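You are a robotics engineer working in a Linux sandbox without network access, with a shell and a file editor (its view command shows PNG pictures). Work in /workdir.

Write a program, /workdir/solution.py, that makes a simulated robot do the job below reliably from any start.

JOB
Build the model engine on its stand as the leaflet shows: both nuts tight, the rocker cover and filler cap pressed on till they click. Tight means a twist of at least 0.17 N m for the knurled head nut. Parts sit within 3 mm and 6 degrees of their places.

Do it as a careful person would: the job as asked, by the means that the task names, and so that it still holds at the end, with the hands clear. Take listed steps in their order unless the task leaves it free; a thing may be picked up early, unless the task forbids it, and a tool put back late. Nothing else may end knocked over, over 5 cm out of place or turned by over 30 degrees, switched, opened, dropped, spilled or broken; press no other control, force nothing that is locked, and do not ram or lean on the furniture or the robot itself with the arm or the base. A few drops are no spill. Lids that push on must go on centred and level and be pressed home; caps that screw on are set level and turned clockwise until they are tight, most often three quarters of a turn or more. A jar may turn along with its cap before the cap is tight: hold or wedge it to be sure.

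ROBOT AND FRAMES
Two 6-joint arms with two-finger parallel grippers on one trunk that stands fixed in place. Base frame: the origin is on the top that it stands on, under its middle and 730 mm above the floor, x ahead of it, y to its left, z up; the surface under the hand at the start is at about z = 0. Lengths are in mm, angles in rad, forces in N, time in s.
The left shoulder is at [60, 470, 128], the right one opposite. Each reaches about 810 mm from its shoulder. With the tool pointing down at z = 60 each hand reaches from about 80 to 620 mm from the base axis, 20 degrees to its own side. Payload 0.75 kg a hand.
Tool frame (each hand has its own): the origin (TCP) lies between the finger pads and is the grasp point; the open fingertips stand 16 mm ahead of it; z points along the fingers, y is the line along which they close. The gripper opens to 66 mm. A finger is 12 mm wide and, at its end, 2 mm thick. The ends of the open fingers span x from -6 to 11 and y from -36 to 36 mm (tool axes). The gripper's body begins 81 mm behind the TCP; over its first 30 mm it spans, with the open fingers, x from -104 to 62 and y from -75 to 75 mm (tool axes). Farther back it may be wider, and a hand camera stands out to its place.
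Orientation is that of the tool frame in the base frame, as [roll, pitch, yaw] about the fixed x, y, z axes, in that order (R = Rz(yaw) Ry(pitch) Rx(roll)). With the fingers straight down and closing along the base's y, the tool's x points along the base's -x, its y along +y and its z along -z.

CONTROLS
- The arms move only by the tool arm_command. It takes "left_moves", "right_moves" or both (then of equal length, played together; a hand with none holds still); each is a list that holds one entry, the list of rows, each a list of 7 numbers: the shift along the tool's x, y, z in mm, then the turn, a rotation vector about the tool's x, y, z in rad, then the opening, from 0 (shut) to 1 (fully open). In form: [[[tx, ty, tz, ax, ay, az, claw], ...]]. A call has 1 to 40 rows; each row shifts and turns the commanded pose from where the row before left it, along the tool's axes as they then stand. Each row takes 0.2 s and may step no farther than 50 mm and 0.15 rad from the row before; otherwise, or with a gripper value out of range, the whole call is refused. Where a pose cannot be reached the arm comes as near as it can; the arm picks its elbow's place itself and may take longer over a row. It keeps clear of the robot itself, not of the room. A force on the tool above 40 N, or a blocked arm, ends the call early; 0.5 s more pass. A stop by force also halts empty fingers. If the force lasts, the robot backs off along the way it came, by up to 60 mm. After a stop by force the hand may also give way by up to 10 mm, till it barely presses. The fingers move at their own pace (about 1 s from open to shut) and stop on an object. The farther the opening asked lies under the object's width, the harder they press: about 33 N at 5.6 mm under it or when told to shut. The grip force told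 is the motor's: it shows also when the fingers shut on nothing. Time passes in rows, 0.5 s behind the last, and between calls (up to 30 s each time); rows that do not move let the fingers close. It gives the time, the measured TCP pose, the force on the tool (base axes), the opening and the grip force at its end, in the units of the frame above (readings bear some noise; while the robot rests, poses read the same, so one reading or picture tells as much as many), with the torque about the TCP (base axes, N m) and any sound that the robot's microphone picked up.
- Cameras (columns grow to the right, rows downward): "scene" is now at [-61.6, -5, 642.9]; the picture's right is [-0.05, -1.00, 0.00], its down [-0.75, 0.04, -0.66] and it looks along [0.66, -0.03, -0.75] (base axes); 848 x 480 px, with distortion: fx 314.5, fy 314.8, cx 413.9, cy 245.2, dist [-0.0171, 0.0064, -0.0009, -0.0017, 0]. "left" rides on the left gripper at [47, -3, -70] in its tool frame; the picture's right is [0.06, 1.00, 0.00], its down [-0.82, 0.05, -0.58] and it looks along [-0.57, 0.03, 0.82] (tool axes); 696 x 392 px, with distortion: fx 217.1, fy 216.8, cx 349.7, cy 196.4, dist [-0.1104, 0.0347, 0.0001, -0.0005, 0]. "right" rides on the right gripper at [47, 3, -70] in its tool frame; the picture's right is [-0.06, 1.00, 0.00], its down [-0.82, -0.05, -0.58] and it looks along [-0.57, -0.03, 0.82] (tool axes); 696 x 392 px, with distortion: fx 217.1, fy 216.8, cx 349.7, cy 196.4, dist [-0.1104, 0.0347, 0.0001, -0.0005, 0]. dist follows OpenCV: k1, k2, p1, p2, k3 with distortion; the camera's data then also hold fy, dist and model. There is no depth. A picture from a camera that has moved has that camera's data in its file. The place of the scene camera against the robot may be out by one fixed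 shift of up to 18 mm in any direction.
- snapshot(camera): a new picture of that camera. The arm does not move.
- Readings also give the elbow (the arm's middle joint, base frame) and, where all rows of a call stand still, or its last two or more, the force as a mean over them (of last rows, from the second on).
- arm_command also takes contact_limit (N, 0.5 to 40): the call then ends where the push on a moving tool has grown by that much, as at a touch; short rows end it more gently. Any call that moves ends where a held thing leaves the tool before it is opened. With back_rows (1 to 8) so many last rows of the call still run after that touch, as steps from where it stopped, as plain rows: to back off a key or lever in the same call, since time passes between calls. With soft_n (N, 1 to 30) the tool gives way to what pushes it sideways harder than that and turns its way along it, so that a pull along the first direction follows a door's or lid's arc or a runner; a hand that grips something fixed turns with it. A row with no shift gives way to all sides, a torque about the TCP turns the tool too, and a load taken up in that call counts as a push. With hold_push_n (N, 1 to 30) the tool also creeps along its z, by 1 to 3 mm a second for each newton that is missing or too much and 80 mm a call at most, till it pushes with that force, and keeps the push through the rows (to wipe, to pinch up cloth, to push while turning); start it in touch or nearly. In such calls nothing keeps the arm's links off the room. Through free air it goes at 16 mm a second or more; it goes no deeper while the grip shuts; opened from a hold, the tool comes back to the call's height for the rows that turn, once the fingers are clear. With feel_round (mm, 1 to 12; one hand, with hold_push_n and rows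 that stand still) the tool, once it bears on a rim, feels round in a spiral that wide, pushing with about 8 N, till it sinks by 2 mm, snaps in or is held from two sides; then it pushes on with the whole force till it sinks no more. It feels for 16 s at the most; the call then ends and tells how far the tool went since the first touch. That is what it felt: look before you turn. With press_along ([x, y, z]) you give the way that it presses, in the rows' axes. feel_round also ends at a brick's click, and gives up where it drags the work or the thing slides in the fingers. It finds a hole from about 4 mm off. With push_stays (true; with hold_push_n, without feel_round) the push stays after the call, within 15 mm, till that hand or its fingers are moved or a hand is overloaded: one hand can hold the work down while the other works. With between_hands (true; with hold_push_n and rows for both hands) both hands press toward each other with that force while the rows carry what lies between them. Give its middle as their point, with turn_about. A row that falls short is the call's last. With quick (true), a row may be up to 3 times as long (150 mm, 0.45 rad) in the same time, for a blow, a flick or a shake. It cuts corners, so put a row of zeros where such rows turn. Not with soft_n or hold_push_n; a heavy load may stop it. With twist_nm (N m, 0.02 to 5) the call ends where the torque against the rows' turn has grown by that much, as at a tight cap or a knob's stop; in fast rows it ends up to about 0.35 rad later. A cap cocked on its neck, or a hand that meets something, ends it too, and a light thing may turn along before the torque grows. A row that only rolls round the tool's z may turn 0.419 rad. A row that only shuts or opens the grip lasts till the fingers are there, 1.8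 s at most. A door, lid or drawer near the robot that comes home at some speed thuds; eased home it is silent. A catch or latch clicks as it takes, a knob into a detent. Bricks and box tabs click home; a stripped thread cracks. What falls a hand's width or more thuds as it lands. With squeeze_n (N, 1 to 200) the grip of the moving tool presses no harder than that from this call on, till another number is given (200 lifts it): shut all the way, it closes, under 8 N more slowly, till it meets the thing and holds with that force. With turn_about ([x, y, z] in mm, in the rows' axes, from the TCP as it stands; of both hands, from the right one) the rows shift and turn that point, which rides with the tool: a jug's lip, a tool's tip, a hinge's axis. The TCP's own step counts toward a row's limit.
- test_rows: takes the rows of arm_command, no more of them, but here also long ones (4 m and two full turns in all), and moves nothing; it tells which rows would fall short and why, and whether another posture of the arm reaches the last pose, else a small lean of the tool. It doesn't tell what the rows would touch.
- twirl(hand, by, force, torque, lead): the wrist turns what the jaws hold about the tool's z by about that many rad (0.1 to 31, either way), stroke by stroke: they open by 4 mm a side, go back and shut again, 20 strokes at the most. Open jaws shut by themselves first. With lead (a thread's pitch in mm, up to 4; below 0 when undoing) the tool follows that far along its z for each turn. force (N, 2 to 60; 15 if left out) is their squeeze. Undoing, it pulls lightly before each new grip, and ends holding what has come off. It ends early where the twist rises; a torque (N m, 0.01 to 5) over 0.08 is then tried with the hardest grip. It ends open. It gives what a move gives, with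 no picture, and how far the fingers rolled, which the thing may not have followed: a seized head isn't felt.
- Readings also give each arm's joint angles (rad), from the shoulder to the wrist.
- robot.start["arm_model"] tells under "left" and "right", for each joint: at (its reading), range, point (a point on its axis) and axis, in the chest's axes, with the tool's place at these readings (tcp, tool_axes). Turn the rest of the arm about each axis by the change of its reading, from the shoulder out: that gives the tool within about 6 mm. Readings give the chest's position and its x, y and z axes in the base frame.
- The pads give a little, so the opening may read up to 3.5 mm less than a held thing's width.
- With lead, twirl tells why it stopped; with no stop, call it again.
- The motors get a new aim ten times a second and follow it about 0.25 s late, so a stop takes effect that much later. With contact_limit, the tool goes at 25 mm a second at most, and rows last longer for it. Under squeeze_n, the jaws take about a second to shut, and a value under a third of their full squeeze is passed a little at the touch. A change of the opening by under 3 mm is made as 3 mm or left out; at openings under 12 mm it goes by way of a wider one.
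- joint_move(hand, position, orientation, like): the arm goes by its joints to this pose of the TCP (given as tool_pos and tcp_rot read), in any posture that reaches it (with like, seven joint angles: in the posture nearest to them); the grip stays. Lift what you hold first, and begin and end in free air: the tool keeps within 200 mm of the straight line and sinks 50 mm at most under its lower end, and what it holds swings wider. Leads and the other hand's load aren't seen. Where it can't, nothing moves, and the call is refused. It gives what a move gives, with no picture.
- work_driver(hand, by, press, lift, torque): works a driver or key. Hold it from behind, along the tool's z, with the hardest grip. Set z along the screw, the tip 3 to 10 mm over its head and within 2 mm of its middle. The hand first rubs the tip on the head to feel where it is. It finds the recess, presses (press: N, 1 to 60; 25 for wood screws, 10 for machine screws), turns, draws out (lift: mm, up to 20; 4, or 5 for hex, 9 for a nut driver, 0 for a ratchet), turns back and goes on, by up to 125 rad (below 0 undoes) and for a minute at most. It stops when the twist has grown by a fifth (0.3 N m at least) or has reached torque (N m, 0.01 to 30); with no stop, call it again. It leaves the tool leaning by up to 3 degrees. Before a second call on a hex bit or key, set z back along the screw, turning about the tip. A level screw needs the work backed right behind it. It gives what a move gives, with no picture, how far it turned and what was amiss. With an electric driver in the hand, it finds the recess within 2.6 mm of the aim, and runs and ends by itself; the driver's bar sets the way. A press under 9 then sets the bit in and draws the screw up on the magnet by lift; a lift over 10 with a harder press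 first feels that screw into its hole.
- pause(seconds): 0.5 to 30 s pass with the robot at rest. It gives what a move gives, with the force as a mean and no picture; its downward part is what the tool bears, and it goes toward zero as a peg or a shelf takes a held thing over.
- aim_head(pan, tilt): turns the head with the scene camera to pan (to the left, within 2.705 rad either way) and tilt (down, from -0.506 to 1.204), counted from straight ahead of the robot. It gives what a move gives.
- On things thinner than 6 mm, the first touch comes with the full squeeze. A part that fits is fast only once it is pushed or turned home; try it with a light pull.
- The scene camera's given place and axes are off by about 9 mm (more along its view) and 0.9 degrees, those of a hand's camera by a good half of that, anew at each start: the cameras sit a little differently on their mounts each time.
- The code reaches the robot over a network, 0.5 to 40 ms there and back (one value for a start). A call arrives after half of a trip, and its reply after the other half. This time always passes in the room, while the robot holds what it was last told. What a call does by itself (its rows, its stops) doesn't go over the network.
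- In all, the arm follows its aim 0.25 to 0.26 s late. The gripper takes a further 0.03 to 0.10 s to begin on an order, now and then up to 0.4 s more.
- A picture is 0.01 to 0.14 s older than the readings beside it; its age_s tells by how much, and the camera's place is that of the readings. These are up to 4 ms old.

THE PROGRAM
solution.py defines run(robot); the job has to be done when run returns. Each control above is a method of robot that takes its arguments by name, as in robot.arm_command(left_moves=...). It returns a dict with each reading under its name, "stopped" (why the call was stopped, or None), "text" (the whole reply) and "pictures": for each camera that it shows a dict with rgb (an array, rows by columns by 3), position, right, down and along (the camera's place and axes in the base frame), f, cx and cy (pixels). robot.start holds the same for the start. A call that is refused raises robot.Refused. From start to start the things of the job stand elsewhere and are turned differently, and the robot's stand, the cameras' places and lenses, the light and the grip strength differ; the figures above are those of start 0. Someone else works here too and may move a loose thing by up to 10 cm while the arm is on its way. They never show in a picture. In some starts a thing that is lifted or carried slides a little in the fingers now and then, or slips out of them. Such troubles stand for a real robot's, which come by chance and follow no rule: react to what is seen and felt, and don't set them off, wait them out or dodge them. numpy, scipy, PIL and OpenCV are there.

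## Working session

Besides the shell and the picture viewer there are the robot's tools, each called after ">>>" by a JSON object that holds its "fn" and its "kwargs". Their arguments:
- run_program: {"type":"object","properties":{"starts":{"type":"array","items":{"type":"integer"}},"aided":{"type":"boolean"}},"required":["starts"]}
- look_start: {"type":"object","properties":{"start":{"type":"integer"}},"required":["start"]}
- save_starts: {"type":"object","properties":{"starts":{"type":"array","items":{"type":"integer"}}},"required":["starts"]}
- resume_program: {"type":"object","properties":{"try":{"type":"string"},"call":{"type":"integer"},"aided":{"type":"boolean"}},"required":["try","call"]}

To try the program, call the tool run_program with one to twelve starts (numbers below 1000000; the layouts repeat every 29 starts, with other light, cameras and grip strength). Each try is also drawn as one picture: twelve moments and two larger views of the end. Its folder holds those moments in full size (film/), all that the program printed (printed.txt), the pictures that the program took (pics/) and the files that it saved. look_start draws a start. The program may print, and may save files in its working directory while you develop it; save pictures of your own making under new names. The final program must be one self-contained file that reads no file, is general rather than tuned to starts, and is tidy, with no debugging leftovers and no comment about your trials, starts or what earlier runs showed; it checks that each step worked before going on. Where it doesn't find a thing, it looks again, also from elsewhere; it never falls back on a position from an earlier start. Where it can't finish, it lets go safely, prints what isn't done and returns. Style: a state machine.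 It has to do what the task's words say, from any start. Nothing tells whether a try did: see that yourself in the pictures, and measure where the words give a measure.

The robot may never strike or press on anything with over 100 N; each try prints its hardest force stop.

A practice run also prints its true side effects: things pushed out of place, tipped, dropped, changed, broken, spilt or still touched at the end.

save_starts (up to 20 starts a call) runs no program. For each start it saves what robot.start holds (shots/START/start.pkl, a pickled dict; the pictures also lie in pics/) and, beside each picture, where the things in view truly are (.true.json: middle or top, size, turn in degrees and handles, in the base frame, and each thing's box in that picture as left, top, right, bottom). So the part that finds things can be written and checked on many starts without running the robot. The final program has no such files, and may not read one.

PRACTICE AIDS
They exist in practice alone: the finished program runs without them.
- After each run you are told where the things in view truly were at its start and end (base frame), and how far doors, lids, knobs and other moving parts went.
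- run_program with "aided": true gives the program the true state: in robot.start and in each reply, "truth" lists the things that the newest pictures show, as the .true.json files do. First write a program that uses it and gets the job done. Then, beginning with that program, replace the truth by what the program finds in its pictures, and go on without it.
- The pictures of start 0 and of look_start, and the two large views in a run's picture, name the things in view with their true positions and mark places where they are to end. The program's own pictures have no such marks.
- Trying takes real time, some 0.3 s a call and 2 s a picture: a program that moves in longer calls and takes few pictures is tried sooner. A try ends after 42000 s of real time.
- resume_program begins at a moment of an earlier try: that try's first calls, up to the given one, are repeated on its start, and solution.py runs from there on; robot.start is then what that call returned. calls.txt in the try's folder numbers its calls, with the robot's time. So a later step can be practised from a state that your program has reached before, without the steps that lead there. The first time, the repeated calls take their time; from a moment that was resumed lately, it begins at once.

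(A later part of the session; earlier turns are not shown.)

```bash
cd /workdir && cat src/g_arm.py; cat src/f_picture.py
```

```text
from f_picture import *
# ----------------------------------------------------------------------------
# One arm: moving it in spite of friction, and what it feels
# ----------------------------------------------------------------------------


def camera_pose(data):
    axes = Rotation.from_matrix(np.array([data['right'], data['down'], data['along']]).T).as_matrix()
    return pose(data['position'], axes)


class Stopped(Exception):
    """A move ended early, or did not get where it should."""


class Arm:
    STIFFNESS = np.array([70, 250, 215, 80, 75, 12]) * 1e3
    BAND, BAND_PER_LEVER = np.array([3, 4, 7, 3, 1.5, 4.5]) / 1e3, np.array([0, 6, 0, 0, 0, 0]) / 1e3
    DROOP_PER_LEVER = np.array([0, -11, -11, 0, 0, 0]) / 1e3
    LEAST_RUN = np.array([8, 0, 0, 12, 12, 16]) / 1e3
    WRIST_REACH, ELBOW_ASIDE, TOUCH = 601.0, 545.0, 6.0
    MAST, MAST_ASIDE = np.array([-60.0, 0.0]), 95.0
    WIGGLE, WIGGLE_FORCE = 1.2, 1.2
    CREEP = 0.2  # how far the hand drifts outward in a step down

    def __init__(self, robot, side, belief):
        start = robot.start
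        self.robot, self.side = robot, side
        self.linkage = Linkage(start['arm_model'][side], np.array(start['chest position']))
        self.tool = TrueTool(belief, self.linkage)
        self.heard = ''
        self.read(start)
        self.mount = inverse(self.reading) @ camera_pose(start['pictures'][side])
        self.camera = Frame(belief, self.tool, self.mount, spread((3, 3, 7), 0.35))
        self.aim, self.aim_known = self.motors, False
        self.bias, self.rows_run = np.zeros(6), 0
        self.opening, self.calibrated = WIDEST, False

    def read(self, reply):
        self.reply = reply
        self.stands_at(pose(reply[self.side + '_tool_pos'],
                            Rotation.from_euler('xyz', reply[self.side + '_tcp_rot']).as_matrix()))
        self.width = reply[self.side + '_width']
        self.force, self.moment = (np.array(reply[self.side + name]) for name in ('_wrist_force', '_moment'))
        self.heard += str(reply.get('heard') or '')

    def stands_at(self, reading):
        self.reading, self.motors = reading, self.linkage.angles(reading)
        self.tool.moved_to(self.motors)

    def strain(self, world):
        """How near a pose lies to the arm's limits: 0 when easy, over 1 when out of reach."""
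        q = self.tool.motors_for(world)
        wrist = apply(world, -self.linkage.links[2] * Z)
        stretch = length(wrist - self.linkage.shoulder)
        to_mast = length(np.linspace(self.linkage.shoulder, wrist, 25)[:, :2] - self.MAST).min()
        elbow = self.linkage.shoulder[1] + self.linkage.links[0] * np.sin(q[1]) * np.sin(q[0])
        room = ((self.WRIST_REACH - stretch) / 25, (self.ELBOW_ASIDE + elbow) / 30, (to_mast - self.MAST_ASIDE) / 30,
                (2.75 - q[2]) / 0.3, (2.0 - abs(q[3])) / 0.5, (2.15 - q[4]) / 0.05, (q[4] - 0.2) / 0.3,
                (2.95 - abs(q[5])) / 0.4)
        return max(0.0, 1 - min(room))

    def may_go(self, world):
        """Asks the robot about a pose near the arm's foot or the camera's mast, as it keeps clear of them by itself."""
        points = apply(world, hand_points(WIDEST))
        to_foot, to_mast = self.linkage.shoulder * (1, 1, 0.1) - points, points * (-1, -1, 0)
        to_body = min(np.vstack([to_foot[length(to_foot).argmin()], to_mast[length(to_mast).argmin()]]), key=length)
        if length(to_body) > 150 or length(to_foot).min() < 105:
            return length(to_body) > 150
        goal = self.tool.motors_for(pose(4 * unit(to_body)) @ world)
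        way = [self.linkage.tool(q) for q in np.linspace(self.aim, goal, 10)]
        verdict = self.test(way)
        return 'the other arm' in verdict or not re.search(rf'short: row [\d, ]*{len(way) - 1} ', verdict)

    def has_room(self):
        """Whether the arm is free all round: where it is not, a move by its joints would take another posture."""
        way = [pose(14 * side) @ self.reading for side in (NIL, X, -X, Y, -Y, -Z)]
        return 'would meet' not in self.test(way) and self.motors[4] < 2.14

    def test(self, way):
        return self.robot.test_rows(**{self.side + '_moves': [self.rows_along(way)]})['text']

    def rows_along(self, way):
        return [twist_of(inverse(a) @ b).tolist() + [self.claw] for a, b in zip(way, way[1:])]

    def friction(self, q):
        """The middle and half the width of the band in which the aim may lead a joint without moving it."""
        levers = self.linkage.levers(q)
        return self.bias + self.DROOP_PER_LEVER * levers, self.BAND + self.BAND_PER_LEVER * np.abs(levers)

    def take_aim(self, aim):
        """Sets the aim outright, as a stop moves it and the reckoning of it drifts over many rows."""
        tool = self.linkage.tool(aim)
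        try:
            self.read(self.robot.joint_move(hand=self.side, position=tool[:3, 3].tolist(),
                                            orientation=Rotation.from_matrix(tool[:3, :3]).as_euler('xyz').tolist()))
        except self.robot.Refused:
            return
        self.aim_known, self.bias, self.rows_run = not self.reply['stopped'], np.zeros(6), 0
        self.aim = aim if self.aim_known else self.motors

    @property
    def claw(self):
        return float(np.clip(self.opening / WIDEST, 0, 1))

    def play(self, rows, **how):
        """Runs rows, and tells why they were stopped."""
        self.rows_run += len(rows)
        for first in range(0, len(rows), 40):
            self.read(self.robot.arm_command(**{self.side + '_moves': [rows[first:first + 40]]}, **how))
            if self.reply['stopped']:
                self.aim, self.aim_known = self.motors, False
                break
        return self.reply['stopped']

    def rows_to(self, aims):
        rows = []
        for aim in aims:
            a, b = self.linkage.tool(self.aim), self.linkage.tool(aim)
            step = twist_of(inverse(a) @ b)
            count = int(max(length(step[:3]) / 48, length(step[3:]) / 0.145)) + 1
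            rows += self.rows_along([blend(a, b, i / count) for i in range(count + 1)])
            self.aim = aim
        return rows

    def send(self, aims, still=0):
        if self.play(self.rows_to(aims + aims[-1:] * still)):
            raise Stopped(self.reply['stopped'])

    def aims_for(self, way):
        """Aims that lead each joint along a way of motor angles by as much as its friction takes."""
        if not self.aim_known and self.has_room():
            self.take_aim(self.motors + self.friction(self.motors)[0] - self.bias)
        lead, last, aims = 0, self.motors, []
        for q in way:
            middle, band = self.friction(q)
            lead, last = np.clip(lead + (q - last) / 0.0015, -1, 1), q
            aims.append(q + middle + lead * band)
        return aims

    def follow(self, way, still=0):
        """Moves through free air, and learns from where the joints come to rest."""
        before = way[-2] if len(way) > 1 else self.motors
        self.send(self.aims_for(way), still)
        if length(self.linkage.tool(way[-1])[:3, 3] - self.reading[:3, 3]) > 18:
            self.aim, self.aim_known = self.motors, False
            raise Stopped('the arm fell short')
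        if self.force[2] > self.TOUCH:
            return
        middle, band = self.friction(self.motors)
        lead = self.aim - self.motors - middle
        moved = np.abs(way[-1] - before) > 0.002
        self.bias += np.where(moved, 0.6 * (lead - band * np.sign(way[-1] - before)), lead - np.clip(lead, -band, band))
        self.bias = np.clip(self.bias, -0.035, 0.035)
        if self.rows_run > 300 and np.abs(self.bias).max() > 0.016:
            self.aim_known = False

    def straight_way(self, goal, stride):
        here = self.tool.world
        step = twist_of(inverse(here) @ goal)
        count = int(max(length(step[:3]) / stride, length(step[3:]) / 0.1) * 1.5) + 1
        return [self.tool.motors_for(blend(here, goal, s))
                for s in np.sin(np.linspace(0, np.pi / 2, count + 1)[1:]) ** 2]

    def go(self, goal, stride=25.0, still=0):
        self.follow(self.straight_way(goal, stride), still)

    def come_down(self, goal):
        """Comes to a pose afresh from above, each joint from the same side, as friction allows no small step."""
        q = self.tool.motors_for(goal)
        away = self.tool.motors_for(pose(11 * Z) @ goal) - q
        away += np.where(away < -0.004, -1, 1) * np.maximum(self.LEAST_RUN - np.abs(away), 0)
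        self.follow([q + share * away for share in (1, 1, 1, 0.65, 0.3, 0)])

    def settle(self, goal):
        """Comes down to a pose, and tells by how much it has missed it."""
        self.come_down(goal)
        if (self.tool.world - goal)[2, 3] > 1.7:
            self.push(goal)
        return (self.tool.world - goal)[:3, 3]

    def lead_for(self, force, point):
        """By how much the aim has to lead the joints for a force at a point of the tool."""
        force = self.tool.world[:3, :3].T @ force
        return self.linkage.jacobian(self.motors).T @ np.r_[force, cross(point, force)] / self.STIFFNESS

    def push(self, goal, force=NIL, point=NIL):
        """Goes towards a pose as far as it can, with a force to spare."""
        self.send([aim + self.lead_for(force, point) for aim in self.aims_for(self.straight_way(goal, 6))], 1)

    def wiggle(self, shift, point):
        """Pushes on by a short shift, and on the way presses a point of the tool lightly to each side in turn."""
        sides = np.vstack([ring(8)[np.arange(8) * 3 % 8], NIL])
        way = [self.tool.motors_for(pose(self.WIGGLE * side + share * shift) @ self.tool.world)
               for side, share in zip(sides, np.linspace(0.4, 1, len(sides)))]
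        aims = [aim + self.lead_for(self.WIGGLE_FORCE * side, point) for aim, side in zip(self.aims_for(way), sides)]
        self.send(list(np.repeat(aims, 2, axis=0)))

    def jaws(self, opening, squeeze=200):
        """Lets the arm go slack, and then moves the fingers."""
        rows = self.rows_to(self.aims_for([self.motors]))
        self.opening = opening
        if self.play(rows + [[0.0] * 6 + [self.claw]], squeeze_n=squeeze):
            raise Stopped(self.reply['stopped'])

    def roll(self, angle, pace=0.41, **how):
        """Turns the hand about its own axis to an angle of the last joint, and tells why it was stopped."""
        self.aims_for([])
        by = float(angle - self.aim[5])
        count = int(abs(by) / pace) + 1
        self.aim = np.r_[self.aim[:5], angle]
        return self.play([[0.0] * 5 + [by / count, self.claw]] * count, **how)
from e_belief import *
# ----------------------------------------------------------------------------
# Pictures, and fitting a shape to one
# ----------------------------------------------------------------------------


def sample(image, pixels, how=cv2.INTER_LINEAR):
    return cv2.remap(image, np.asarray(pixels, np.float32), None, how, borderMode=cv2.BORDER_REPLICATE)


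def contrast(change, inks):
    """How strongly a change of colour goes the way of each ink."""
    return np.where(inks == ANY, 0.8 * np.sqrt(np.einsum('...c,...c', change, change)),
                    1.7 * np.einsum('...c,...c', change, INKS[inks].astype(np.float32)))


class Picture:
    def __init__(self, data):
        self.rgb = cv2.GaussianBlur(np.asarray(data['rgb'], np.float32), (0, 0), 0.6)
        self.focal = np.array([data['f'], data.get('fy', data['f'])])
        self.middle = np.array([data['cx'], data['cy']])
        self.dist = np.array(data.get('dist', np.zeros(5)), float)
        self.size = np.array(self.rgb.shape[1::-1])
        self.blocked = np.zeros(self.rgb.shape[:2], np.uint8)
        self.slopes = {}

    def project(self, points):
        x, y = (np.clip(points[..., i] / np.maximum(points[..., 2], 1e-3), -4, 4) for i in (0, 1))
        k1, k2, p1, p2, k3 = self.dist
        r = x * x + y * y
        radial = 1 + r * (k1 + r * (k2 + r * k3))
        return np.stack([x * radial + 2 * p1 * x * y + p2 * (r + 2 * x * x),
                         y * radial + 2 * p2 * x * y + p1 * (r + 2 * y * y)], -1) * self.focal + self.middle

    def rays(self, pixels):
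        flat = (np.reshape(pixels, (-1, 1, 2)) - self.middle) / self.focal
        flat = cv2.undistortPointsIter(flat, np.eye(3), self.dist, None, None, (cv2.TERM_CRITERIA_COUNT, 30, 0))
        return np.c_[flat[:, 0], np.ones(len(flat))]

    def shows(self, points):
        """Which points of the camera's frame are in the picture and not behind the robot."""
        pixels = self.project(points)
        inside = (points[..., 2] > 10) & (pixels > 4).all(-1) & (pixels < self.size - 5).all(-1)
        column, row = pixels[inside].round().astype(int).T
        inside[inside] = self.blocked[row, column] == 0
        return inside

    def paint(self, mask, corners, grow=0):
        """Marks where a convex piece shows."""
        corners = corners[corners[:, 2] > 1]
        if len(corners) > 2:
            hull = cv2.convexHull((8 * np.clip(self.project(corners), -3000, 3000)).round().astype(np.int32))
            cv2.fillConvexPoly(mask, hull, 1, shift=3)
            if grow:
                cv2.polylines(mask, [hull], True, 1, 2 * grow, shift=3)

    def slope(self, blur):
        if blur not in self.slopes:
            soft = cv2.GaussianBlur(np.sqrt(self.rgb), (0, 0), blur)
            self.slopes[blur] = [cv2.Sobel(soft, -1, 1 - i, i, scale=np.hypot(blur, 1) / 8) for i in (0, 1)]
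        return self.slopes[blur]

    def edge_offsets(self, pixels, normals, inks, reach):
        """How far along each normal the likeliest edge lies, and how clear it is (0 to 1)."""
        steps = np.arange(-2 * np.ceil(reach + 1), 2 * np.ceil(reach + 1) + 1) / 2
        track = pixels[:, None] + normals[:, None] * steps[:, None]
        aside = normals[:, None, ::-1] * (1, -1)
        colour = sum(sample(self.rgb, track + k * aside, cv2.INTER_CUBIC) for k in (-1, 0, 1)) / 3
        fall = np.maximum(contrast(colour[:, :-2] - colour[:, 2:], inks[:, None]), 0)
        before, at, after = fall[:, :-2], fall[:, 1:-1], fall[:, 2:]
        merit = np.sqrt(at) * np.exp(-0.5 * (steps[2:-2] / reach) ** 2) * ((at > before) & (at >= after))
        best = np.arange(len(pixels)), merit.argmax(1)
        between = (before - after)[best] / np.minimum((before - 2 * at + after)[best], -1e-6) / 4
        clear = np.clip((at[best] - 3) / (3 + 0.07 * colour.mean((1, 2))), 0, 1) * (merit[best] > 0)
        return steps[2:-2][best[1]] + np.clip(between, -0.5, 0.5), clear


class Outline:
    """A shape's visible edge points in a picture, and how they move with a twist of the shape."""

    def __init__(self, picture, shape, relative, others):
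        eye = inverse(relative)[:3, 3]
        points, shown = shape.edges(eye)
        shown[shown] = ~shape.hides(points[shown] + unit(eye - points[shown]), eye, -0.7)
        self.facing = shown.sum()
        shown &= picture.shows(apply(relative, points))
        for other, placed, grow in others:
            into = inverse(placed)
            shown[shown] = ~other.hides(apply(into @ relative, points[shown] + 2 * unit(eye - points[shown])),
                                        into[:3, 3], grow)
        self.picture, self.points, self.rows = picture, points[shown], shape.rows[shown]
        self.inks = self.rows[:, 13].astype(int)
        self.place(relative)

    def place(self, relative):
        seen = apply(relative, self.points)
        self.pixels = self.picture.project(seen)
        shift = (self.picture.project(seen + 0.01 * relative[:3, :3].T[:, None]) - self.pixels).transpose(1, 2, 0) * 100
        self.motion = np.concatenate([shift, cross(self.points[:, None], shift)], 2)
        self.normals = unit(np.einsum('nij,nj->ni', shift, self.rows[:, 3:6]))[:, ::-1] * (-1, 1)
        self.scale = self.picture.focal[0] / length(seen)

    def scores(self, pixels, pick, blur):
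        """How well the picked points lie on edges of their kind, for many sets of pixels."""
        gx, gy = (sample(g, pixels) for g in self.picture.slope(blur))
        nx, ny = self.normals[pick].astype(np.float32).T[..., None]
        askew = gx * ny - gy * nx
        along = contrast(-gx * nx - gy * ny, self.inks[pick]) - 0.7 * np.sqrt(np.einsum('...c,...c', askew, askew))
        return np.clip(along / 0.8, 0, 1).mean(1)


def widened(doubt):
    return 1.5 * doubt + np.diag(spread(0.6, 0.4) ** 2)


class Fit:
    """A shape drawn onto the edges of a picture from a first guess, and held back by a prior."""

    FEWEST = 14
    good = False

    def __init__(self, picture, shape, prior, doubt, guess, others, reaches):
        self.relative, self.share, self.count, self.surprise = guess, 0.0, 0, 0.0
        stiffness = np.linalg.inv(widened(doubt))
        for turn, reach in enumerate(reaches):
            if turn % 2 == 0:
                self.outline = outline = Outline(picture, shape, self.relative, others)
                self.count = len(outline.points)
                if self.count < self.FEWEST:
                    return
                edge = np.unique(outline.rows[:, 14], return_inverse=True)[1]
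                noise = 0.3 ** 2 + np.bincount(edge)[edge] / 3 * (0.2 ** 2 + (0.1 * outline.scale) ** 2)
            outline.place(self.relative)
            offsets, clear = picture.edge_offsets(outline.pixels, outline.normals, outline.inks, reach)
            slope = np.einsum('ni,nij->nj', outline.normals, outline.motion)
            drift, step = twist_of(inverse(prior) @ self.relative), np.zeros(6)
            for tolerance in reach * np.array([1.0, 0.6, 0.5]):
                trust = clear / (1 + ((offsets - slope @ step) / tolerance) ** 2) ** 2 / noise
                self.weight, pull = slope.T @ (slope * trust[:, None]), slope.T @ (trust * offsets)
                step = np.linalg.solve(self.weight + stiffness, pull - stiffness @ drift)
            self.relative = self.relative @ nudge(step)
        self.shift = twist_of(inverse(prior) @ self.relative)
        self.pull = (self.weight + stiffness) @ self.shift
        self.hits = clear * np.exp(-0.5 * ((offsets - slope @ step) / (0.55 + 0.1 * outline.scale)) ** 2)
        self.share = self.hits.mean()
        self.allow_for_flaws()
        change = np.linalg.solve(np.eye(6) + self.weight @ doubt, self.pull)
        self.surprise = np.sqrt(max(change @ doubt @ change, 0))

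    def allow_for_flaws(self):
        """No shape is exact, so its pose is trusted only so far, and less where few of its edges agree."""
        middle = self.outline.points.mean(0)
        size = np.sqrt(((self.outline.points - middle) ** 2).sum(1).mean())
        slip = (0.05 + 0.1 / self.outline.scale.mean()) / max(self.share, 0.1)
        view = inverse(self.relative)[:3, 3] - middle
        root = adjoint(pose(middle)) @ np.c_[np.diag([1, 1, 1] + [2 / size] * 3), np.r_[0.7 * view / size, NIL]] * slip
        damping = np.linalg.inv(np.eye(6) + self.weight @ root @ root.T)
        self.weight, self.pull = damping @ self.weight, damping @ self.pull


def best_fit(picture, shape, prior, doubt, others):
    """Tries a grid of poses over all that the prior allows, and refines the best few."""
    outline = Outline(picture, shape, prior, others)
    count = len(outline.points)
    if count < Fit.FEWEST:
        return Fit(picture, shape, prior, doubt, prior, others, (1.5,))
    sizes, axes = np.linalg.eigh(widened(doubt))
    root = axes * np.sqrt(np.maximum(sizes, 0))
    _, sway, modes = np.linalg.svd(outline.motion.reshape(-1, 6) @ root / np.sqrt(count), full_matrices=False)
    if sway[0] < 1.3:
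        return Fit(picture, shape, prior, doubt, prior, others, (3, 2, 1.5))
    step = 1.5
    while np.prod(2 * np.round(2.7 * sway / step) + 1) > 6000:
        step *= 1.15
    levels = [np.arange(-n, n + 1) * step for n in np.round(2.7 * sway / step)]
    grid = lattice(*levels)
    grid = grid[length(grid / (sway + 1e-9)) < 3.4]
    twists = grid / (sway + 1e-9) @ modes @ root.T
    pick = np.unique(np.linspace(0, count - 1, 110).astype(int))
    moved = outline.points[pick] @ Rotation.from_rotvec(twists[:, 3:]).as_matrix().transpose(0, 2, 1)
    scores = outline.scores(picture.project(apply(prior, moved + twists[:, None, :3])), pick, max(1, round(step / 2.5)))
    scores -= 0.003 * length(grid / (sway + 1e-9)) ** 2
    fits, top = [], scores.max()
    while not fits or (len(fits) < 3 and scores.max() > max(0.75 * top, 0)):
        best = scores.argmax()
        fits.append(Fit(picture, shape, prior, doubt, prior @ nudge(twists[best]), others,
                        (step + 2, step + 1, 3, 2, 1.5)))
        scores[length(grid - grid[best]) < 2.1 * step] = -1
    return max(fits, key=lambda fit: fit.share * min(1, fit.count / (0.7 * count)) - 0.003 * fit.surprise ** 2)
```

```bash
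cd /workdir && sed -n 290,404p src/c_kit.py; cat dev/t_211.py; cat dev/brief.sh; cat dev/stub.sh
```

```text
    s.patch(16 * Z + 15 * ring(10), Z, GREY)
    s.sleeve([6], 20, GREY)
    return s


TIP, WIDEST = 16.5, 66.0
FINGER_TIP = np.array([[8.5, 0.3, 17.1], [-1.5, 0.0, 16.2]])
FINGER_ROOT = np.array([[18.6, 25.5, -36.5], [-25.4, 6.7, -49.2]])
FINGER_WINDOW = np.array([[5.3, 4.9, -20.9], [9.5, 6.9, -43.0], [21.8, 7.2, -55.8], [2.8, 6.9, -55.9]])


def fingers_shape(width):
    """The outlines of both fingers in the tool frame, as their own camera sees them."""
    s = Shape()
    for a, b, count in ((FINGER_ROOT[0], FINGER_TIP[0], 24), (*FINGER_TIP, 6), (FINGER_TIP[1], FINGER_ROOT[1], 24),
                        (*FINGER_WINDOW[:2], 8), (*FINGER_WINDOW[2:], 8)):
        a, b = a + Y * width / 2, b + Y * width / 2
        s.line(a, b, count, DARK)
        s.line(b * (1, -1, 1), a * (1, -1, 1), count, DARK)
    return s


def finger_points(width, side, back=0.0):
    """Points over one finger, which widens and thickens from its tip; back widens it away from the camera."""
    depth, across, through = lattice(np.r_[0:20:4, 20:64:7, 95], np.linspace(0, 1, 5), np.linspace(0, 1, 3)).T
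    low, high = np.maximum(-1.5 - back - 0.365 * depth, -27), np.interp(depth, (0, 53, 66), (8.5, 18.6, 28))
    inner, outer = 0.1 * depth, np.interp(depth, (0, 54), (2, 26))
    return np.c_[low + (high - low) * across, side * (width / 2 + inner + (outer - inner) * through), TIP - depth]


def palm_shape():
    """The gripper behind its fingers: rail, camera, bracket and wrist."""
    s = Shape()
    s.box(-38, 30, -77, 77, -102, -78)
    s.box(30, 62, -13, 13, -90, -66)
    s.box(-106, -38, -24, 24, -138, -95)
    s.box(-36, 36, -36, 36, -225, -102)
    return s


@cache
def hand_points(width):
    return np.vstack([finger_points(width, -1, 3), finger_points(width, 1, 3), palm_shape().filling(14)])


@dataclass(eq=False)
class Kind:
    """What there is to know of one sort of part."""
    name: str
    shape: Shape
    height: float
    ways: int               # in how many turns about z it looks the same
    width: float = 0        # between the fingers
    pinch: float = 0        # the height at which they take it
    lowest: float = 0       # how far down its side their tips may reach
    host: str = ''          # what it goes onto
    seats: tuple = ()       # its places there
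    depth: float = 0        # how far it slides in
    rest: float = 0         # how far over its seat it is let go
    force: float = 0        # how hard it may be pushed to make it start
    clicks: bool = False
    squeeze: float = 200
    lying: Shape = None
    sunk: Shape = None

    @cached_property
    def size(self):
        return length(self.shape.corners[:, :2]).max()

    @property
    def spans_studs(self):
        return self.size > STUDS[1]

    @property
    def has_holder(self):
        return self.name in ('gasket', 'radiator')

    def shape_at(self, world):
        return self.lying if self.lying and abs(world[2, 2]) < 0.7 else self.shape

    @cached_property
    def alike(self):
        return [spin(2 * np.pi * i / self.ways) for i in range(self.ways)]

    def most_like(self, world, model):
        """Of the poses that look the same as a given one, the nearest to a model."""
        if self.ways == ROUND:
            return pose(world[:3, 3], rot(swing(model[:3, 2], world[:3, 2])) @ model[:3, :3])
        return max((world @ turn for turn in self.alike), key=lambda m: m[:3, 0] @ model[:3, 0])


def on_studs(height, xs=(0,)):
    return dict(host='stand', seats=tuple((x, 0, height) for x in xs), depth=STUD_TOP - height)


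ROUND = 24
KINDS = [  # in the order of the leaflet
    Kind('radiator', radiator_shape(), 90, 2, 56, 79, 74, 'stand', ((-97, 0, BASE_TOP),), 10.3, force=10),
    Kind('oil filter', filter_shape(), 34, ROUND, 20, 25, 20, 'stand', ((-52, -42, BASE_TOP),), 10.6, force=20),
    Kind('block', block_shape(), 42, 2, 52, 31, 21, **on_studs(DECK_TOP)),
    Kind('piston', piston_shape(), 24, ROUND, 20, 16, 11, 'block', tuple((x, 0, 17) for x in BORES), 25, rest=15,
         force=20, lying=lying_piston_shape(), sunk=crown_shape()),
    Kind('gasket', gasket_shape(), 1.5, 2, 52, 0.7, -5, **on_studs(BLOCK_TOP), rest=12, squeeze=12),
    Kind('head', head_shape(), 27, 1, 23, 24, 20.5, **on_studs(GASKET_TOP)),
    Kind('nut', nut_shape(), 14, ROUND, 23, 9, 3, **on_studs(HEAD_TOP, STUDS), rest=6.3),
    Kind('rocker cover', cover_shape(), 17, 2, 34, 9, 3, 'head', ((0, 0, 20),), 7, force=20, clicks=True),
    Kind('filler cap', cap_shape(), 14, ROUND, 17, 7, 3, 'rocker cover', ((0, 0, 17),), 6, force=20, clicks=True),
    Kind('exhaust stack', stack_shape(), 60, ROUND, 18, 33, 25, 'head', ((28, -38.5, 15.5),), 11.5,
         force=20, lying=lying_stack_shape()),
    Kind('air cleaner', cleaner_shape(), 18, ROUND, 41, 8, 3, 'head', ((0, 44, 28),), 10, force=20),
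]
STAND = Kind('stand', stand_shape(), 60, 1, 52, 42, 36)
BOARD = Kind('board', board_shape(), BOARD_TOP, 2)
LEAFLET = Kind('leaflet', leaflet_shape(), 256, 1)
PALM, FIXTURES, ROBOT = palm_shape(), fixtures_shape(), robot_shape()
import sys,json,glob,pickle
sys.path[:0]=['/workdir/dev',sys.argv[1] if len(sys.argv)>1 else '/workdir/src']
from m_job import *
from PIL import Image
np.set_printoptions(suppress=True,precision=1,linewidth=200)
R='/workdir/runs/043_start211'
L=[l.split() for l in open(R+'/calls.txt')];snaps=[int(l[0]) for l in L if l[-1]=='snapshot']
F=sorted((f for f in glob.glob(R+'/pics/*.png') if '/000_' not in f),key=lambda f:int(f.split('/')[-1].split('_')[0]));F=dict(zip(snaps[::-1],F[::-1]))
def data(f): return dict(json.load(open(f[:-3]+'json')),rgb=np.array(Image.open(f).convert('RGB')))
class Fake:
    start=pickle.load(open('/workdir/shots/5000/start.pkl','rb'))
    def snapshot(s,camera): return {'pictures':{camera:data(F[s.n])}}
r=Fake();pics=r.start['pictures'];cm=World.check_mount;World.check_mount=lambda *a:0;w=World(r);arm=w.arms[0]
cm(w,arm,data(R+'/pics/000_left.png'))
w.stand.put(GROUND,pose((362,-48,9))@spin(-90.5*DEG),spread((1,1,.2),(.1,.1,.7)));w.stand.found=True
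for n in('radiator','block'): p=w.named(n);p.put(w.stand,pose(p.kind.seats[0]),spread(.4,.4));p.found=p.mounted=True
for n,m in(('gasket',pose((392,165,18))@spin(90*DEG)),('head',pose((457.5,-252,9))@spin(-90*DEG)),('rocker cover',pose((286,-394,9))@spin(2*DEG))): p=w.named(n);p.put(GROUND,m,spread(.7,.5));p.found=True
def show(v): return ' '.join(f'{p.name[-6:]}:{f.count},{f.share:.2f},{f.surprise:.1f}'+('' if f.good else '!') for p,f in v.fits.items() if f.count>=14)
g=w.named('gasket')
for r.n in [n for n in sorted(F) if 430<n<564 and 'left' in F[n]]:
    v=w.look(arm,(w.stand,None))
    if r.n>550: print(r.n,show(v))
r.n=564;arm.width=52;w.view(arm);g.hand_to(arm.tool);g.loosen(spread(2,2))
for r.n in [n for n in sorted(F) if 564<=n<=626 and 'left' in F[n]]:
    g.loosen(spread((0.2,0.03,0.2),(0.1,0.5,0.05)))
    v=w.look(arm,(g,SLID),*([(w.stand,NUDGED),(w.stand,None)] if r.n>566 else []))
    print(r.n,show(v),'| stand',w.stand.world[:3,3],'rel',twist_of(inverse(w.stand.world)@g.world)[:3],np.sqrt(np.diag(w.belief.doubt(arm.tool,w.stand)))[:3])
#!/bin/bash
# brief.sh RUN : one line per part
python3 - "$1" <<'P'
import sys,re
L=open(f'/workdir/runs/{sys.argv[1]}/log.txt').read().split('\n');out=[];cur='';ns=0
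def flush():
    global cur
    if cur: out.append(cur)
    cur=''
for l in L:
    l=re.sub(r' +',' ',l).replace('[ ','[')
    m=re.match(r'== \[(\d+)\] t=(\d+) real=\d+ (\w+) ?(.*?)( me .*)?$',l)
    if m:
        n,t,s,k=m.group(1,2,3,4)
        if s=='PICK': flush();cur=f'[{n}] {k.strip()[-7:]}'
        elif s in('SEARCH','RECOVER','DRAG','SET_DOWN','FINISH','REVIEW'): cur+=f' {s}[{n},t{t}]'
        elif s=='SCREW': cur+='.'
        continue
    if l.startswith(' move'): m=re.search(r'(left|right) cost (\S+) mounts (\w+) lean (\[.*?\])',l);cur+=f' {m[1][0]}{m[2]} {m[4].replace(" ","")} '
    elif l.startswith(' align'): cur+='a'
    elif l.startswith(' thread'): cur+=' t'+'/'.join(l.split()[1:3])
    elif l.startswith(' rim'): cur+=' RIM'+l.split()[1]+' '
    elif l.startswith(' end'): cur+=l.replace(' 0. ]',']').replace(' -0. ]',']')
    elif l.startswith(' share'): cur+=' |'+l[7:]
    elif l.startswith(' seated'):
        v=[abs(float(x)) for x in l[l.index('[')+1:-1].split()]
        if max(v)>1.5 and not cur.endswith(l[l.index('['):]): cur+=l[l.index('['):]
    elif 'nut miss' in l: cur+=','
    elif l.startswith(' tighten'): cur+=' T'+''.join(l.split()[-4:])
    elif l.startswith(' inspect'): cur+='i'
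    elif l.startswith(' ADOPT'): cur+='+'
    elif l.startswith('Setback'): cur+=' !!'+l[9:70]
    elif 'heard' in l: cur+=' '+re.search(r"'heard': '(.*?)'",l)[1].upper()
    elif 'stopped in' in l: cur+=' STOP'+l.split()[0]+l.split(':')[1][:22]
    elif l.startswith(('END','Traceback','Given','STOPPED','The eng')) or 'Error' in l: flush();out.append(l)
flush();print('\n'.join(out))
P
#!/bin/bash
# stub.sh [RUN CALL] ; env STOP='expr using job,name'
{ echo "import sys; sys.path[:0]=['/workdir/dev']"; echo "import harness,x_job"
[ -n "$STOP" ] && echo "x_job.STOP[0]=lambda job,name: $STOP"
if [ -n "$1" ]; then echo "def run(robot): harness.main(robot,x_job.body,resume=('$1',$2))"; else echo "def run(robot): harness.main(robot,x_job.body)"; fi; } > /workdir/solution.py
```

```bash
cd /workdir && cat src/k_scout.py; cat dev/x_job.py
```

```text
from j_plan import *
# ----------------------------------------------------------------------------
# Looking about: the survey, the arms' calibration, and the search for parts
# ----------------------------------------------------------------------------


@dataclass(eq=False)
class Lead:
    """Something unexplained, and from where it was seen."""
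    strength: float
    place: np.ndarray
    eye: np.ndarray

    def as_top_of(self, kind):
        """Where a tall part's middle is, if its top was all that showed."""
        ray = self.eye - self.place
        return self.place + ray / ray[2] * (BOARD_TOP + kind.height - self.place[2]) - kind.height / 2 * Z


class Scout:
    def __init__(self, world):
        self.world, self.leads, self.blanks, self.doubtful = world, [], [], {}
        self.unseen = np.ones(CELLS.shape[:2], np.float32)

    def missing(self, large=False):
        parts = [part for part in [self.world.stand] + self.world.parts if not part.found]
        return list(dict.fromkeys(part.kind for part in parts if not large or part.kind.ways != ROUND))

    def sought(self):
        return list(dict.fromkeys(self.missing() + [part.kind for part in self.doubtful]))

    def vacancy(self, sighting):
        """The part that a sighting may be: a missing one, or else one that was seen far less clearly."""
        parts = [part for part in [self.world.stand] + self.world.parts if not part.found]
        parts += [part for part in sorted(self.doubtful, key=self.doubtful.get)
                  if self.doubtful[part] < sighting.merit - 0.1]
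        return next((part for part in parts if part.kind is sighting.kind), None)

    def adopt(self, view, sighting):
        world, part, sigma = self.world, self.vacancy(sighting), sighting.sigma
        self.doubtful.pop(part, None)
        overlooked = length(sighting.middle - part.middle) < 5 and sighting.world[:3, 2] @ part.world[:3, 2] > 0.85
        part.need = max(part.need - 0.07, 0.26) if overlooked else Part.need
        if np.ptp(world.floor_at(apply(sighting.world, 1.2 * part.kind.shape.corners))):
            sigma = np.hypot(sigma, spread(3 if part.kind.ways == ROUND else 1.5, (1.2, 1.2, 0)))
        if enter(view, part, sighting.world, sigma):
            if sighting.merit < 0.5:
                self.doubtful[part] = sighting.merit
            into = inverse(part.world)
            self.leads = [lead for lead in self.leads if not part.kind.shape.hides(
                apply(into, [lead.place + 15 * unit(lead.place - lead.eye)]), apply(into, lead.eye), 6)[0]]
        return part

    def survey(self, pan):
        """Finds the board, the leaflet and the large parts with the scene camera."""
        world = self.world
        world.robot.aim_head(pan=pan, tilt=1.0)
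        data = world.robot.snapshot(camera='scene')['pictures']['scene']
        world.scene.put(GROUND, camera_pose(data), spread((11, 10, 13), 0.85))
        view = View(world, world.scene, data)
        if not (view.track(world.board) if world.board.found else find_board(view)):
            return
        find_leaflet(view)
        for part in world.present():
            if part.kind.ways != ROUND:
                view.track(part)
        self.find_large(view)

    def find_large(self, view):
        for kind in sorted(self.missing(True), key=lambda kind: -kind.size):
            finder, sightings = Finder(view), []
            for _, place in finder.spots(np.clip(0.7 * kind.size, 28, 50))[:14]:
                sightings += finder.sight([kind], place)
                if any(sighting.merit > 0.75 for sighting in sightings):
                    break
            best = max(sightings, key=lambda sighting: sighting.merit, default=None)
            if best and best.merit > 0.42:
                self.adopt(view, best)

    def calibrate(self, arm):
        """Learns an arm's errors by looking at known parts in several postures; tells in how many it saw them."""
        world, shoulder, seen = self.world, arm.linkage.shoulder, 0
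        near = min((part for part in world.present() if part.name in ('stand', 'block', 'head')),
                   key=lambda part: length(part.middle - shoulder))
        for part, turn, lean, height in ((near, -70, 0, 150), (near, 60, 0, 135), (world.stand, 100, 25, 190),
                                         (world.stand, 0, 20, 190), (world.stand, -100, 25, 190)):
            out = unit((part.middle - shoulder) * (1, 1, 0))
            axes = rot(bearing(out) * Z) @ rot(-lean * DEG * Y) @ rot(turn * DEG * Z) @ DOWN
            place = part.middle * (1, 1, 0) + height * (Z - 0.7 * np.tan(lean * DEG) * out)
            fly(world, arm, lifted(arm, pose(place, axes)))
            seen += any(fit.good for fit in world.look(arm, (part, SHIFTED)).fits.values())
            if not turn:
                world.check_mount(arm, world.robot.snapshot(camera=arm.side)['pictures'][arm.side])
        return seen

    def note(self, finder):
        """Keeps what a picture leaves unexplained, and what it shows to be bare."""
        self.unseen *= 1 - finder.bare() * (0.6 if finder.view.camera is self.world.scene else 0.9)
        for strength, place in finder.spots(20):
            if all(length(place - old) > 18 for old in self.blanks + [lead.place for lead in self.leads]):
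                self.leads.append(Lead(strength, place, finder.eye[:3, 3]))

    def notice_absent(self, view):
        """Takes a loose part as missing where a picture should show it well and does not."""
        absent = [part for part, fit in view.fits.items() if part in self.world.present() and not part.mounted
                  and fit.count > 100 and fit.share < 0.2]
        for part in absent:
            part.found = False
        return bool(absent)

    def overview(self):
        park(self.world)
        view = self.world.look(None, (self.world.board, None))
        self.notice_absent(view)
        self.find_large(view)
        self.note(Finder(view))

    def search(self, most):
        """Inspects so many places at most, till no part is missing, and all clear leads while one is in doubt."""
        self.leads, self.blanks, self.doubtful, overviews = [], [], {}, 0
        self.unseen[:] = 1
        for _ in range(most + 1 + most // 5):
            if not self.missing() and not (self.doubtful and self.clear_leads()):
                break
            if len(self.blanks) >= 5 * overviews:
                self.overview()
                overviews += 1
            else:
                self.inspect(self.next_lead())

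    def clear_leads(self):
        return [lead for lead in self.leads if lead.strength > 0.2]

    def next_lead(self):
        """The clear lead nearest to where a part was lost; failing that, the place that has been seen least."""
        world = self.world
        lost = next((part.middle for part in world.parts if not part.found and part.local[:3, 3].any()), 3000 * Y)
        if clear := self.clear_leads():
            return min(clear, key=lambda lead: length((lead.place - lost)[:2]) - 300 * min(lead.strength, 0.35))
        cells = apply(world.board.world, CELLS)
        beyond = np.maximum((np.abs(CELLS[..., :2]) - BOARD_HALF).max(2), 0)
        chance = self.unseen * (Relief(world).clearance(cells) > 8) * np.exp(-(beyond / 70) ** 2)
        chance *= 1 + 4 * np.exp(-(length((cells - lost)[..., :2]) / 100) ** 2)
        chance = cv2.GaussianBlur(chance, (0, 0), 12 / CELL)
        faint = max(self.leads, key=lambda lead: lead.strength, default=None)
        if faint and faint.strength > 0.25 * chance.max():
            return faint
        place = cells[np.unravel_index(chance.argmax(), chance.shape)]
        return Lead(0, place, place + Z)

    def inspect(self, lead):
        """Looks at a place, from several sides where in doubt, and adopts the missing part that is there."""
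        world, place, finders, guesses, best = self.world, lead.place, [], [], None
        self.leads = [other for other in self.leads if length(other.place - place) > 10]
        self.unseen[length(apply(world.board.world, CELLS) - place) < 20] *= 0.3
        crowded = any(length(other.place - place) < 90 for other in self.clear_leads())
        tallest = max(kind.height for kind in self.sought())
        for least, margin in ((0.55, 0.12), (0.36, 0.06), (0.31, 0)):
            lowest = 55 if best and best.kind.height < 40 and not crowded else max(85, tallest + 25)
            view = visit(world, place, (world.board, None), lowest=lowest, unlike=[old.eye[:3, 3] for old in finders])
            if not view:
                break
            if self.notice_absent(view):
                self.leads.append(lead)
                return self.overview()
            finder = Finder(view)
            finders.append(finder)
            spots = [spot for _, spot in finder.spots(20) if length(spot - place) < 35]
            spot = next((spot for spot in spots if length(spot - place) < 25), spots[0] if spots else place)
            guesses += distinct(finder.sight_near(self.sought(), spot))[:5]
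            for kind in self.sought():
                if kind.height > 40 and all(guess.merit < 0.45 for guess in guesses):
                    guesses += [guess for guess in finder.sight([kind], lead.as_top_of(kind)) if guess.merit > 0.36]
            guesses = ranked([agreed(finders, guess) for guess in guesses]) if finders[1:] else best_first(guesses)
            if not guesses or (guesses[0].merit < 0.3 and not spots):
                break
            best = guesses[0]
            rivals = [guess.merit for guess in guesses
                      if length(guess.middle - best.middle) < 15 and not guess.rests_like(best)]
            print('   sight', [(g.kind.name, round(tilt_of(g.world) / DEG), round(float(g.merit), 2)) for g in guesses[:4]])  # DEBUG
            if best.merit >= max(least, max(rivals, default=0) + margin) and (best.sigma is LEVEL or finders[1:]):
                if self.vacancy(best) and self.adopt(view, best).found:
                    return self.note(Finder(view))
            if best.merit > 0.36:
                place = np.r_[best.middle[:2], place[2]]
        self.blanks.append(lead.place)
        for finder in finders[:1]:
            self.note(finder)


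def agreed(finders, guess):
    """A sighting as several pictures rate it together."""
    verdicts = [finder.judge(guess, 3) for finder in finders]
    return replace(verdicts[-1], merit=np.mean([verdict.merit for verdict in verdicts]),
                   span=sum(verdict.span for verdict in verdicts))
from harness import *
from m_job import *
import harness,m_job
from mech import tname,tpose
def truth(p):
    r=REC[0];c=p.middle;ts=[t for t in r.truth if tname(t['name'])==p.name]
    me=f"me {apply(p.world,(-8*(p.name=='stand'),3.5*(p.name=='head'),p.kind.height/2))} z{p.world[2,3]:.1f} y{bearing(p.world[:3,0])/DEG:.1f} T{tilt_of(p.world)/DEG:.1f}"
    if not ts: return me
    t=min(ts,key=lambda t:length(t['centre']-c));return me+f" | true {t['centre']} {t['foot_top_z']} y{t['yaw']} T{t['tilt']}"
_look=World.look
def look(s,arm,*focus):
    v=_look(s,arm,*focus);print(f'  [{REC[0].n}] look {arm.side[0] if arm else "s"}',fits(v));return v
World.look=look
_adopt=Scout.adopt
def adopt(s,v,b):
    p=_adopt(s,v,b);print(f'  ADOPT {p.name} {b.merit:.2f}',p.found,truth(p));return p
Scout.adopt=adopt
_insp=Scout.inspect
def inspect(s,place): print('  inspect',place.place);return _insp(s,place)
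Scout.inspect=inspect
STOP=[None]
def wrapped(name):
    f=getattr(Job,name)
    def g(s):
        r=REC[0];h=s.handling
        if r.calls and r.calls[-1][1] in('snapshot','arm_command','pause','test_rows'): checkpoint((s,name))
        print(f'== [{r.n}] t={r.clock:.0f} real={time.time()-r.t0:.0f} {name.upper()}',s.steps[0][0].name if s.steps else '',truth(h.part) if h else '')
        if name=='pick': m=h.move;print(f'   move {h.part.name} {m.arm.side} cost {m.cost:.1f} mounts {m.mounts} lean {[round(180-tilt_of(e@m.grasp.tool)/DEG) for e in (m.start,m.goal)]} goal {m.goal[:3,3]} T{tilt_of(m.goal)/DEG:.0f}')
        if STOP[0] and STOP[0](s,name): print('STOPPED BY TEST');return None
        return f(s)
    g.__name__=name;setattr(Job,name,g)
for n in 'survey calibrate search choose pick drag set_down insert push screw tighten check recover finish review'.split():
    if hasattr(Job,n): wrapped(n)
def relink(job):
    K={k.name:k for k in KINDS+[STAND,BOARD,LEAFLET]};w=job.world
    for p in w.parts+[w.stand,w.board,w.leaflet]: p.kind=K[p.name]
    for m in w.belief.members:
        if isinstance(getattr(m,'parent',None),Ground): m.parent=GROUND
    al=[(k,s) for k in KINDS for s in k.seats];job.steps=al[len(al)-len(job.steps):]
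    if job.handling: job.handling.kind=job.handling.part.kind
    fresh=Job.__new__(Job)
    for k,v in getattr(Job,'DEV_DEFAULTS',{}).items(): job.__dict__.setdefault(k,v)
def body(robot,obj):
    job,name=obj or (Job(robot),'survey')
    if obj: relink(job)
    job.run(getattr(job,name))
    print('LEFT',[k.name for k,_ in job.steps],job.trouble,file=sys.__stdout__)
```

```bash
cd /workdir && OMP_NUM_THREADS=1 python3 dev/t_211.py 2>&1 | cut -c1-220; sed -n 555,635p runs/043_start211/calls.txt | tr '\n' ';' | cut -c1-3000; cat dev/harness.py
```

```text
555 stand:160,0.53,0.4 diator:44,0.86,1.1 block:165,0.67,2.2
557 stand:185,0.52,1.2 diator:103,0.70,2.8 gasket:183,0.89,1.1
559 stand:170,0.44,0.8 diator:78,0.70,2.5 gasket:189,0.88,1.3
561 stand:147,0.42,0.6 diator:77,0.73,0.9 gasket:194,0.87,0.9
564 gasket:183,0.87,0.8 stand:125,0.41,0.5! diator:65,0.67,1.7 | stand [362.  -47.7   8.9] rel [-212.7   29.2   10. ] [0.6 0.8 0.6]
566 gasket:183,0.85,0.5 stand:81,0.37,0.6! diator:68,0.79,1.3 | stand [362.  -47.8   8.9] rel [-212.    29.1   46.6] [0.6 0.8 0.6]
568 gasket:184,0.71,0.5 | stand [362.  -47.8   8.9] rel [ -0.5  -2.2 150.2] [1.4 1.4 0.8]
571 gasket:184,0.73,0.3 | stand [362.  -47.8   8.9] rel [  1.5   0.8 151.1] [1.4 1.4 0.8]
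573 gasket:184,0.71,0.3 block:56,0.71,0.6 | stand [362.  -47.8   8.9] rel [ -1.4 -56.6 144.8] [0.6 0.6 0.5]
575 gasket:184,0.70,0.2 block:30,0.91,0.8 | stand [362.  -47.8   8.9] rel [-12.8  42.2 141.6] [0.9 0.6 0.6]
578 gasket:184,0.71,0.2 | stand [362.  -47.8   8.9] rel [  1.2  -2.3 134.5] [1.3 1.4 0.8]
581 gasket:183,0.73,0.2 | stand [362.  -47.8   8.9] rel [ -1.    0.3 128.4] [1.3 1.4 0.8]
583 gasket:183,0.69,0.1 | stand [362.  -47.8   8.9] rel [ -0.5   0.5 128.5] [1.3 1.4 0.8]
585 gasket:184,0.73,0.2 | stand [362.  -47.8   8.9] rel [  0.6  -1.7 127.9] [1.3 1.4 0.8]
591 gasket:179,0.76,7.1 | stand [362.  -47.8   8.9] rel [ -0.3  -2.8 116.5] [2.4 2.6 2. ]
592 gasket:179,0.78,0.2 | stand [362.  -47.8   8.9] rel [ -0.3  -2.8 116.5] [2.1 2.3 1.9]
595 gasket:182,0.71,2.0 | stand [362.  -47.8   8.9] rel [  0.3  -1.3 131.5] [2.2 2.3 1.8]
597 gasket:182,0.68,0.7 | stand [362.  -47.8   8.9] rel [ -8.9  -4.6 151.9] [2.3 2.4 1.9]
602 gasket:182,0.69,0.3 | stand [362.  -47.8   8.9] rel [ -9.5  -5.3 148.5] [2.3 2.4 1.9]
604 gasket:184,0.73,11.4 block:81,0.65,0.5 | stand [362.  -47.8   8.9] rel [  0.1 -56.7 140.3] [0.7 0.7 0.7]
606 gasket:184,0.69,0.7 stand:22,0.48,0.7 block:29,0.92,2.3 | stand [362.  -47.8   8.9] rel [-33.3  29.2 142.1] [0.5 0.5 0.8]
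609 gasket:184,0.75,0.4 | stand [362.  -47.8   8.9] rel [ -0.9  -2.6 133. ] [1.6 1.7 1.1]
612 gasket:184,0.75,2.6 | stand [362.  -47.8   8.9] rel [ -4.9   2.1 122.8] [1.6 1.6 1.1]
614 gasket:184,0.79,1.2 | stand [362.  -47.8   8.9] rel [ -4.6   2.1 123. ] [1.6 1.6 1.1]
616 gasket:184,0.78,1.5 | stand [362.  -47.8   8.9] rel [ -5.2  -0.4 122.8] [1.6 1.6 1.1]
618 gasket:182,0.78,0.7 | stand [362.  -47.8   8.9] rel [-11.7  -1.  122.9] [1.6 1.6 1.1]
620 gasket:178,0.83,2.5 | stand [362.  -47.8   8.9] rel [-16.1  -7.  109.1] [1.5 1.6 1.1]
622 gasket:180,0.84,1.6 | stand [362.  -47.8   8.9] rel [-12.9  -3.8 109.6] [1.5 1.6 1.1]
623 gasket:180,0.85,0.5 | stand [362.  -47.8   8.9] rel [-12.9  -3.8 109.6] [1.5 1.6 1.1]
626 gasket:174,0.75,1.3 stand:32,0.76,0.8 | stand [362.  -47.8   8.9] rel [-12.8  -4.5  95. ] [1.3 0.4 0.8]
555 477.3 s snapshot;556 480.4 s arm_command;557 480.4 s snapshot;558 481.6 s arm_command;559 481.7 s snapshot;560 483.1 s arm_command;561 483.1 s snapshot;562 484.3 s arm_command;563 486.2 s arm_command;564 486.2 s snapshot;565 488.0 s arm_command;566 488.1 s snapshot;567 490.9 s arm_command;568 490.9 s snapshot;569 491.0 s snapshot;570 492.4 s arm_command;571 492.5 s snapshot;572 494.1 s arm_command;573 494.1 s snapshot;574 496.3 s arm_command;575 496.3 s snapshot;576 497.5 s arm_command;577 498.7 s arm_command;578 498.7 s snapshot;579 498.8 s snapshot;580 500.6 s arm_command;581 500.6 s snapshot;582 502.4 s arm_command;583 502.4 s snapshot;584 504.2 s arm_command;585 504.2 s snapshot;586 505.4 s arm_command;587 506.5 s arm_command;588 507.7 s arm_command;589 508.8 s arm_command;590 509.7 s arm_command;591 509.7 s snapshot;592 509.8 s snapshot;593 511.2 s arm_command;594 512.1 s arm_command;595 512.2 s snapshot;596 513.6 s arm_command;597 513.6 s snapshot;598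 513.7 s snapshot;599 513.8 s test_rows;600 514.6 s joint_move;601 515.9 s arm_command;602 515.9 s snapshot;603 517.7 s arm_command;604 517.7 s snapshot;605 519.8 s arm_command;606 519.8 s snapshot;607 521.2 s arm_command;608 522.6 s arm_command;609 522.6 s snapshot;610 522.7 s snapshot;611 524.4 s arm_command;612 524.5 s snapshot;613 526.2 s arm_command;614 526.3 s snapshot;615 528.1 s arm_command;616 528.1 s snapshot;617 529.9 s arm_command;618 529.9 s snapshot;619 531.8 s arm_command;620 531.8 s snapshot;621 533.6 s arm_command;622 533.6 s snapshot;623 533.7 s snapshot;624 534.9 s arm_command;625 539.0 s arm_command;626 539.0 s snapshot;627 540.3 s arm_command;628 542.5 s arm_command;629 542.5 s snapshot;630 546.4 s arm_command;631 550.2 s arm_command;632 550.2 s snapshot;633 551.4 s arm_command;634 551.4 s snapshot;635 552.8 s arm_command;
import sys,pickle,time,os,traceback,glob
import numpy as np
sys.path[:0]=['/workdir/src']
import h_world as hw
np.set_printoptions(suppress=True,linewidth=220,precision=1)
class Rec:
    def __init__(s,robot,n=0):
        s._r=robot;s.Refused=robot.Refused;s.n=n;s.calls=[];s.views=[];s.truth=robot.start.get('truth') or [];s.start={k:v for k,v in robot.start.items() if k!='truth'};s.clock=robot.start.get('clock',0);s.t0=time.time()
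    def __getattr__(s,name):
        if name.startswith('_'): raise AttributeError(name)
        def f(**k):
            s.n+=1;t0=time.time()
            try: r=dict(getattr(s._r,name)(**k))
            except s.Refused as e: print(f'  [{s.n}] REFUSED',name,e);raise
            t=r.pop('truth',None)
            if t and name=='snapshot': s.truth=t
            s.clock=r.get('clock',s.clock);s.calls.append((s.n,name,k,{a:b for a,b in r.items() if a!='pictures'},t,time.time()-t0))
            extra={a:b for a,b in r.items() if not a.startswith(('left','right','chest','head','clock','text','pictures','stopped','stops so','taken','every row'))}
            if r.get('stopped') or extra: print(f'  [{s.n}] {name}',r.get('stopped'),extra)
            return r
        return f
    def __reduce__(s): return (current,())
REC=[None]
def current(): return REC[0]
_vi=hw.View.__init__
def vi(self,world,camera,data):
    _vi(self,world,camera,data);r=REC[0]
    if r is not None:
        flush();r.last=(r.n,'scene' if camera is world.scene else [a.side for a in world.arms if a.camera is camera][0],self)
def flush():
    r=REC[0];l=r.__dict__.pop('last',None)
    if l: r.views.append((l[0],l[1],[(p.name,f.outline.pixels.astype('f4'),getattr(f,'hits',None),f.share,f.surprise,f.relative,getattr(f,'good',None)) for p,f in l[2].fits.items() if f.count>=14],l[2].camera.world))
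hw.View.__init__=vi
def fits(v): return ' '.join(f'{p.name[-6:]}:{f.count},{f.share:.2f},{f.surprise:.1f}'+('' if getattr(f,'good',1) else '!') for p,f in v.fits.items() if f.count>=14)
def checkpoint(obj): os.makedirs('ck',exist_ok=True);pickle.dump(obj,open(f'ck/{REC[0].n}.pkl','wb'))
def main(robot,body,resume=None):
    sys.stdout=open('log.txt','w',buffering=1);r=REC[0]=Rec(robot,resume[1] if resume else 0)
    try: body(r,pickle.load(open(f'/workdir/runs/{resume[0]}/ck/{resume[1]}.pkl','rb')) if resume else None)
    except Exception: traceback.print_exc(file=sys.stdout);print('CRASH',file=sys.__stdout__)
    flush();pickle.dump((r.calls,r.views),open('rec.pkl','wb'));print('END',r.n,r.clock,round(time.time()-r.t0),round(time.process_time()))
```

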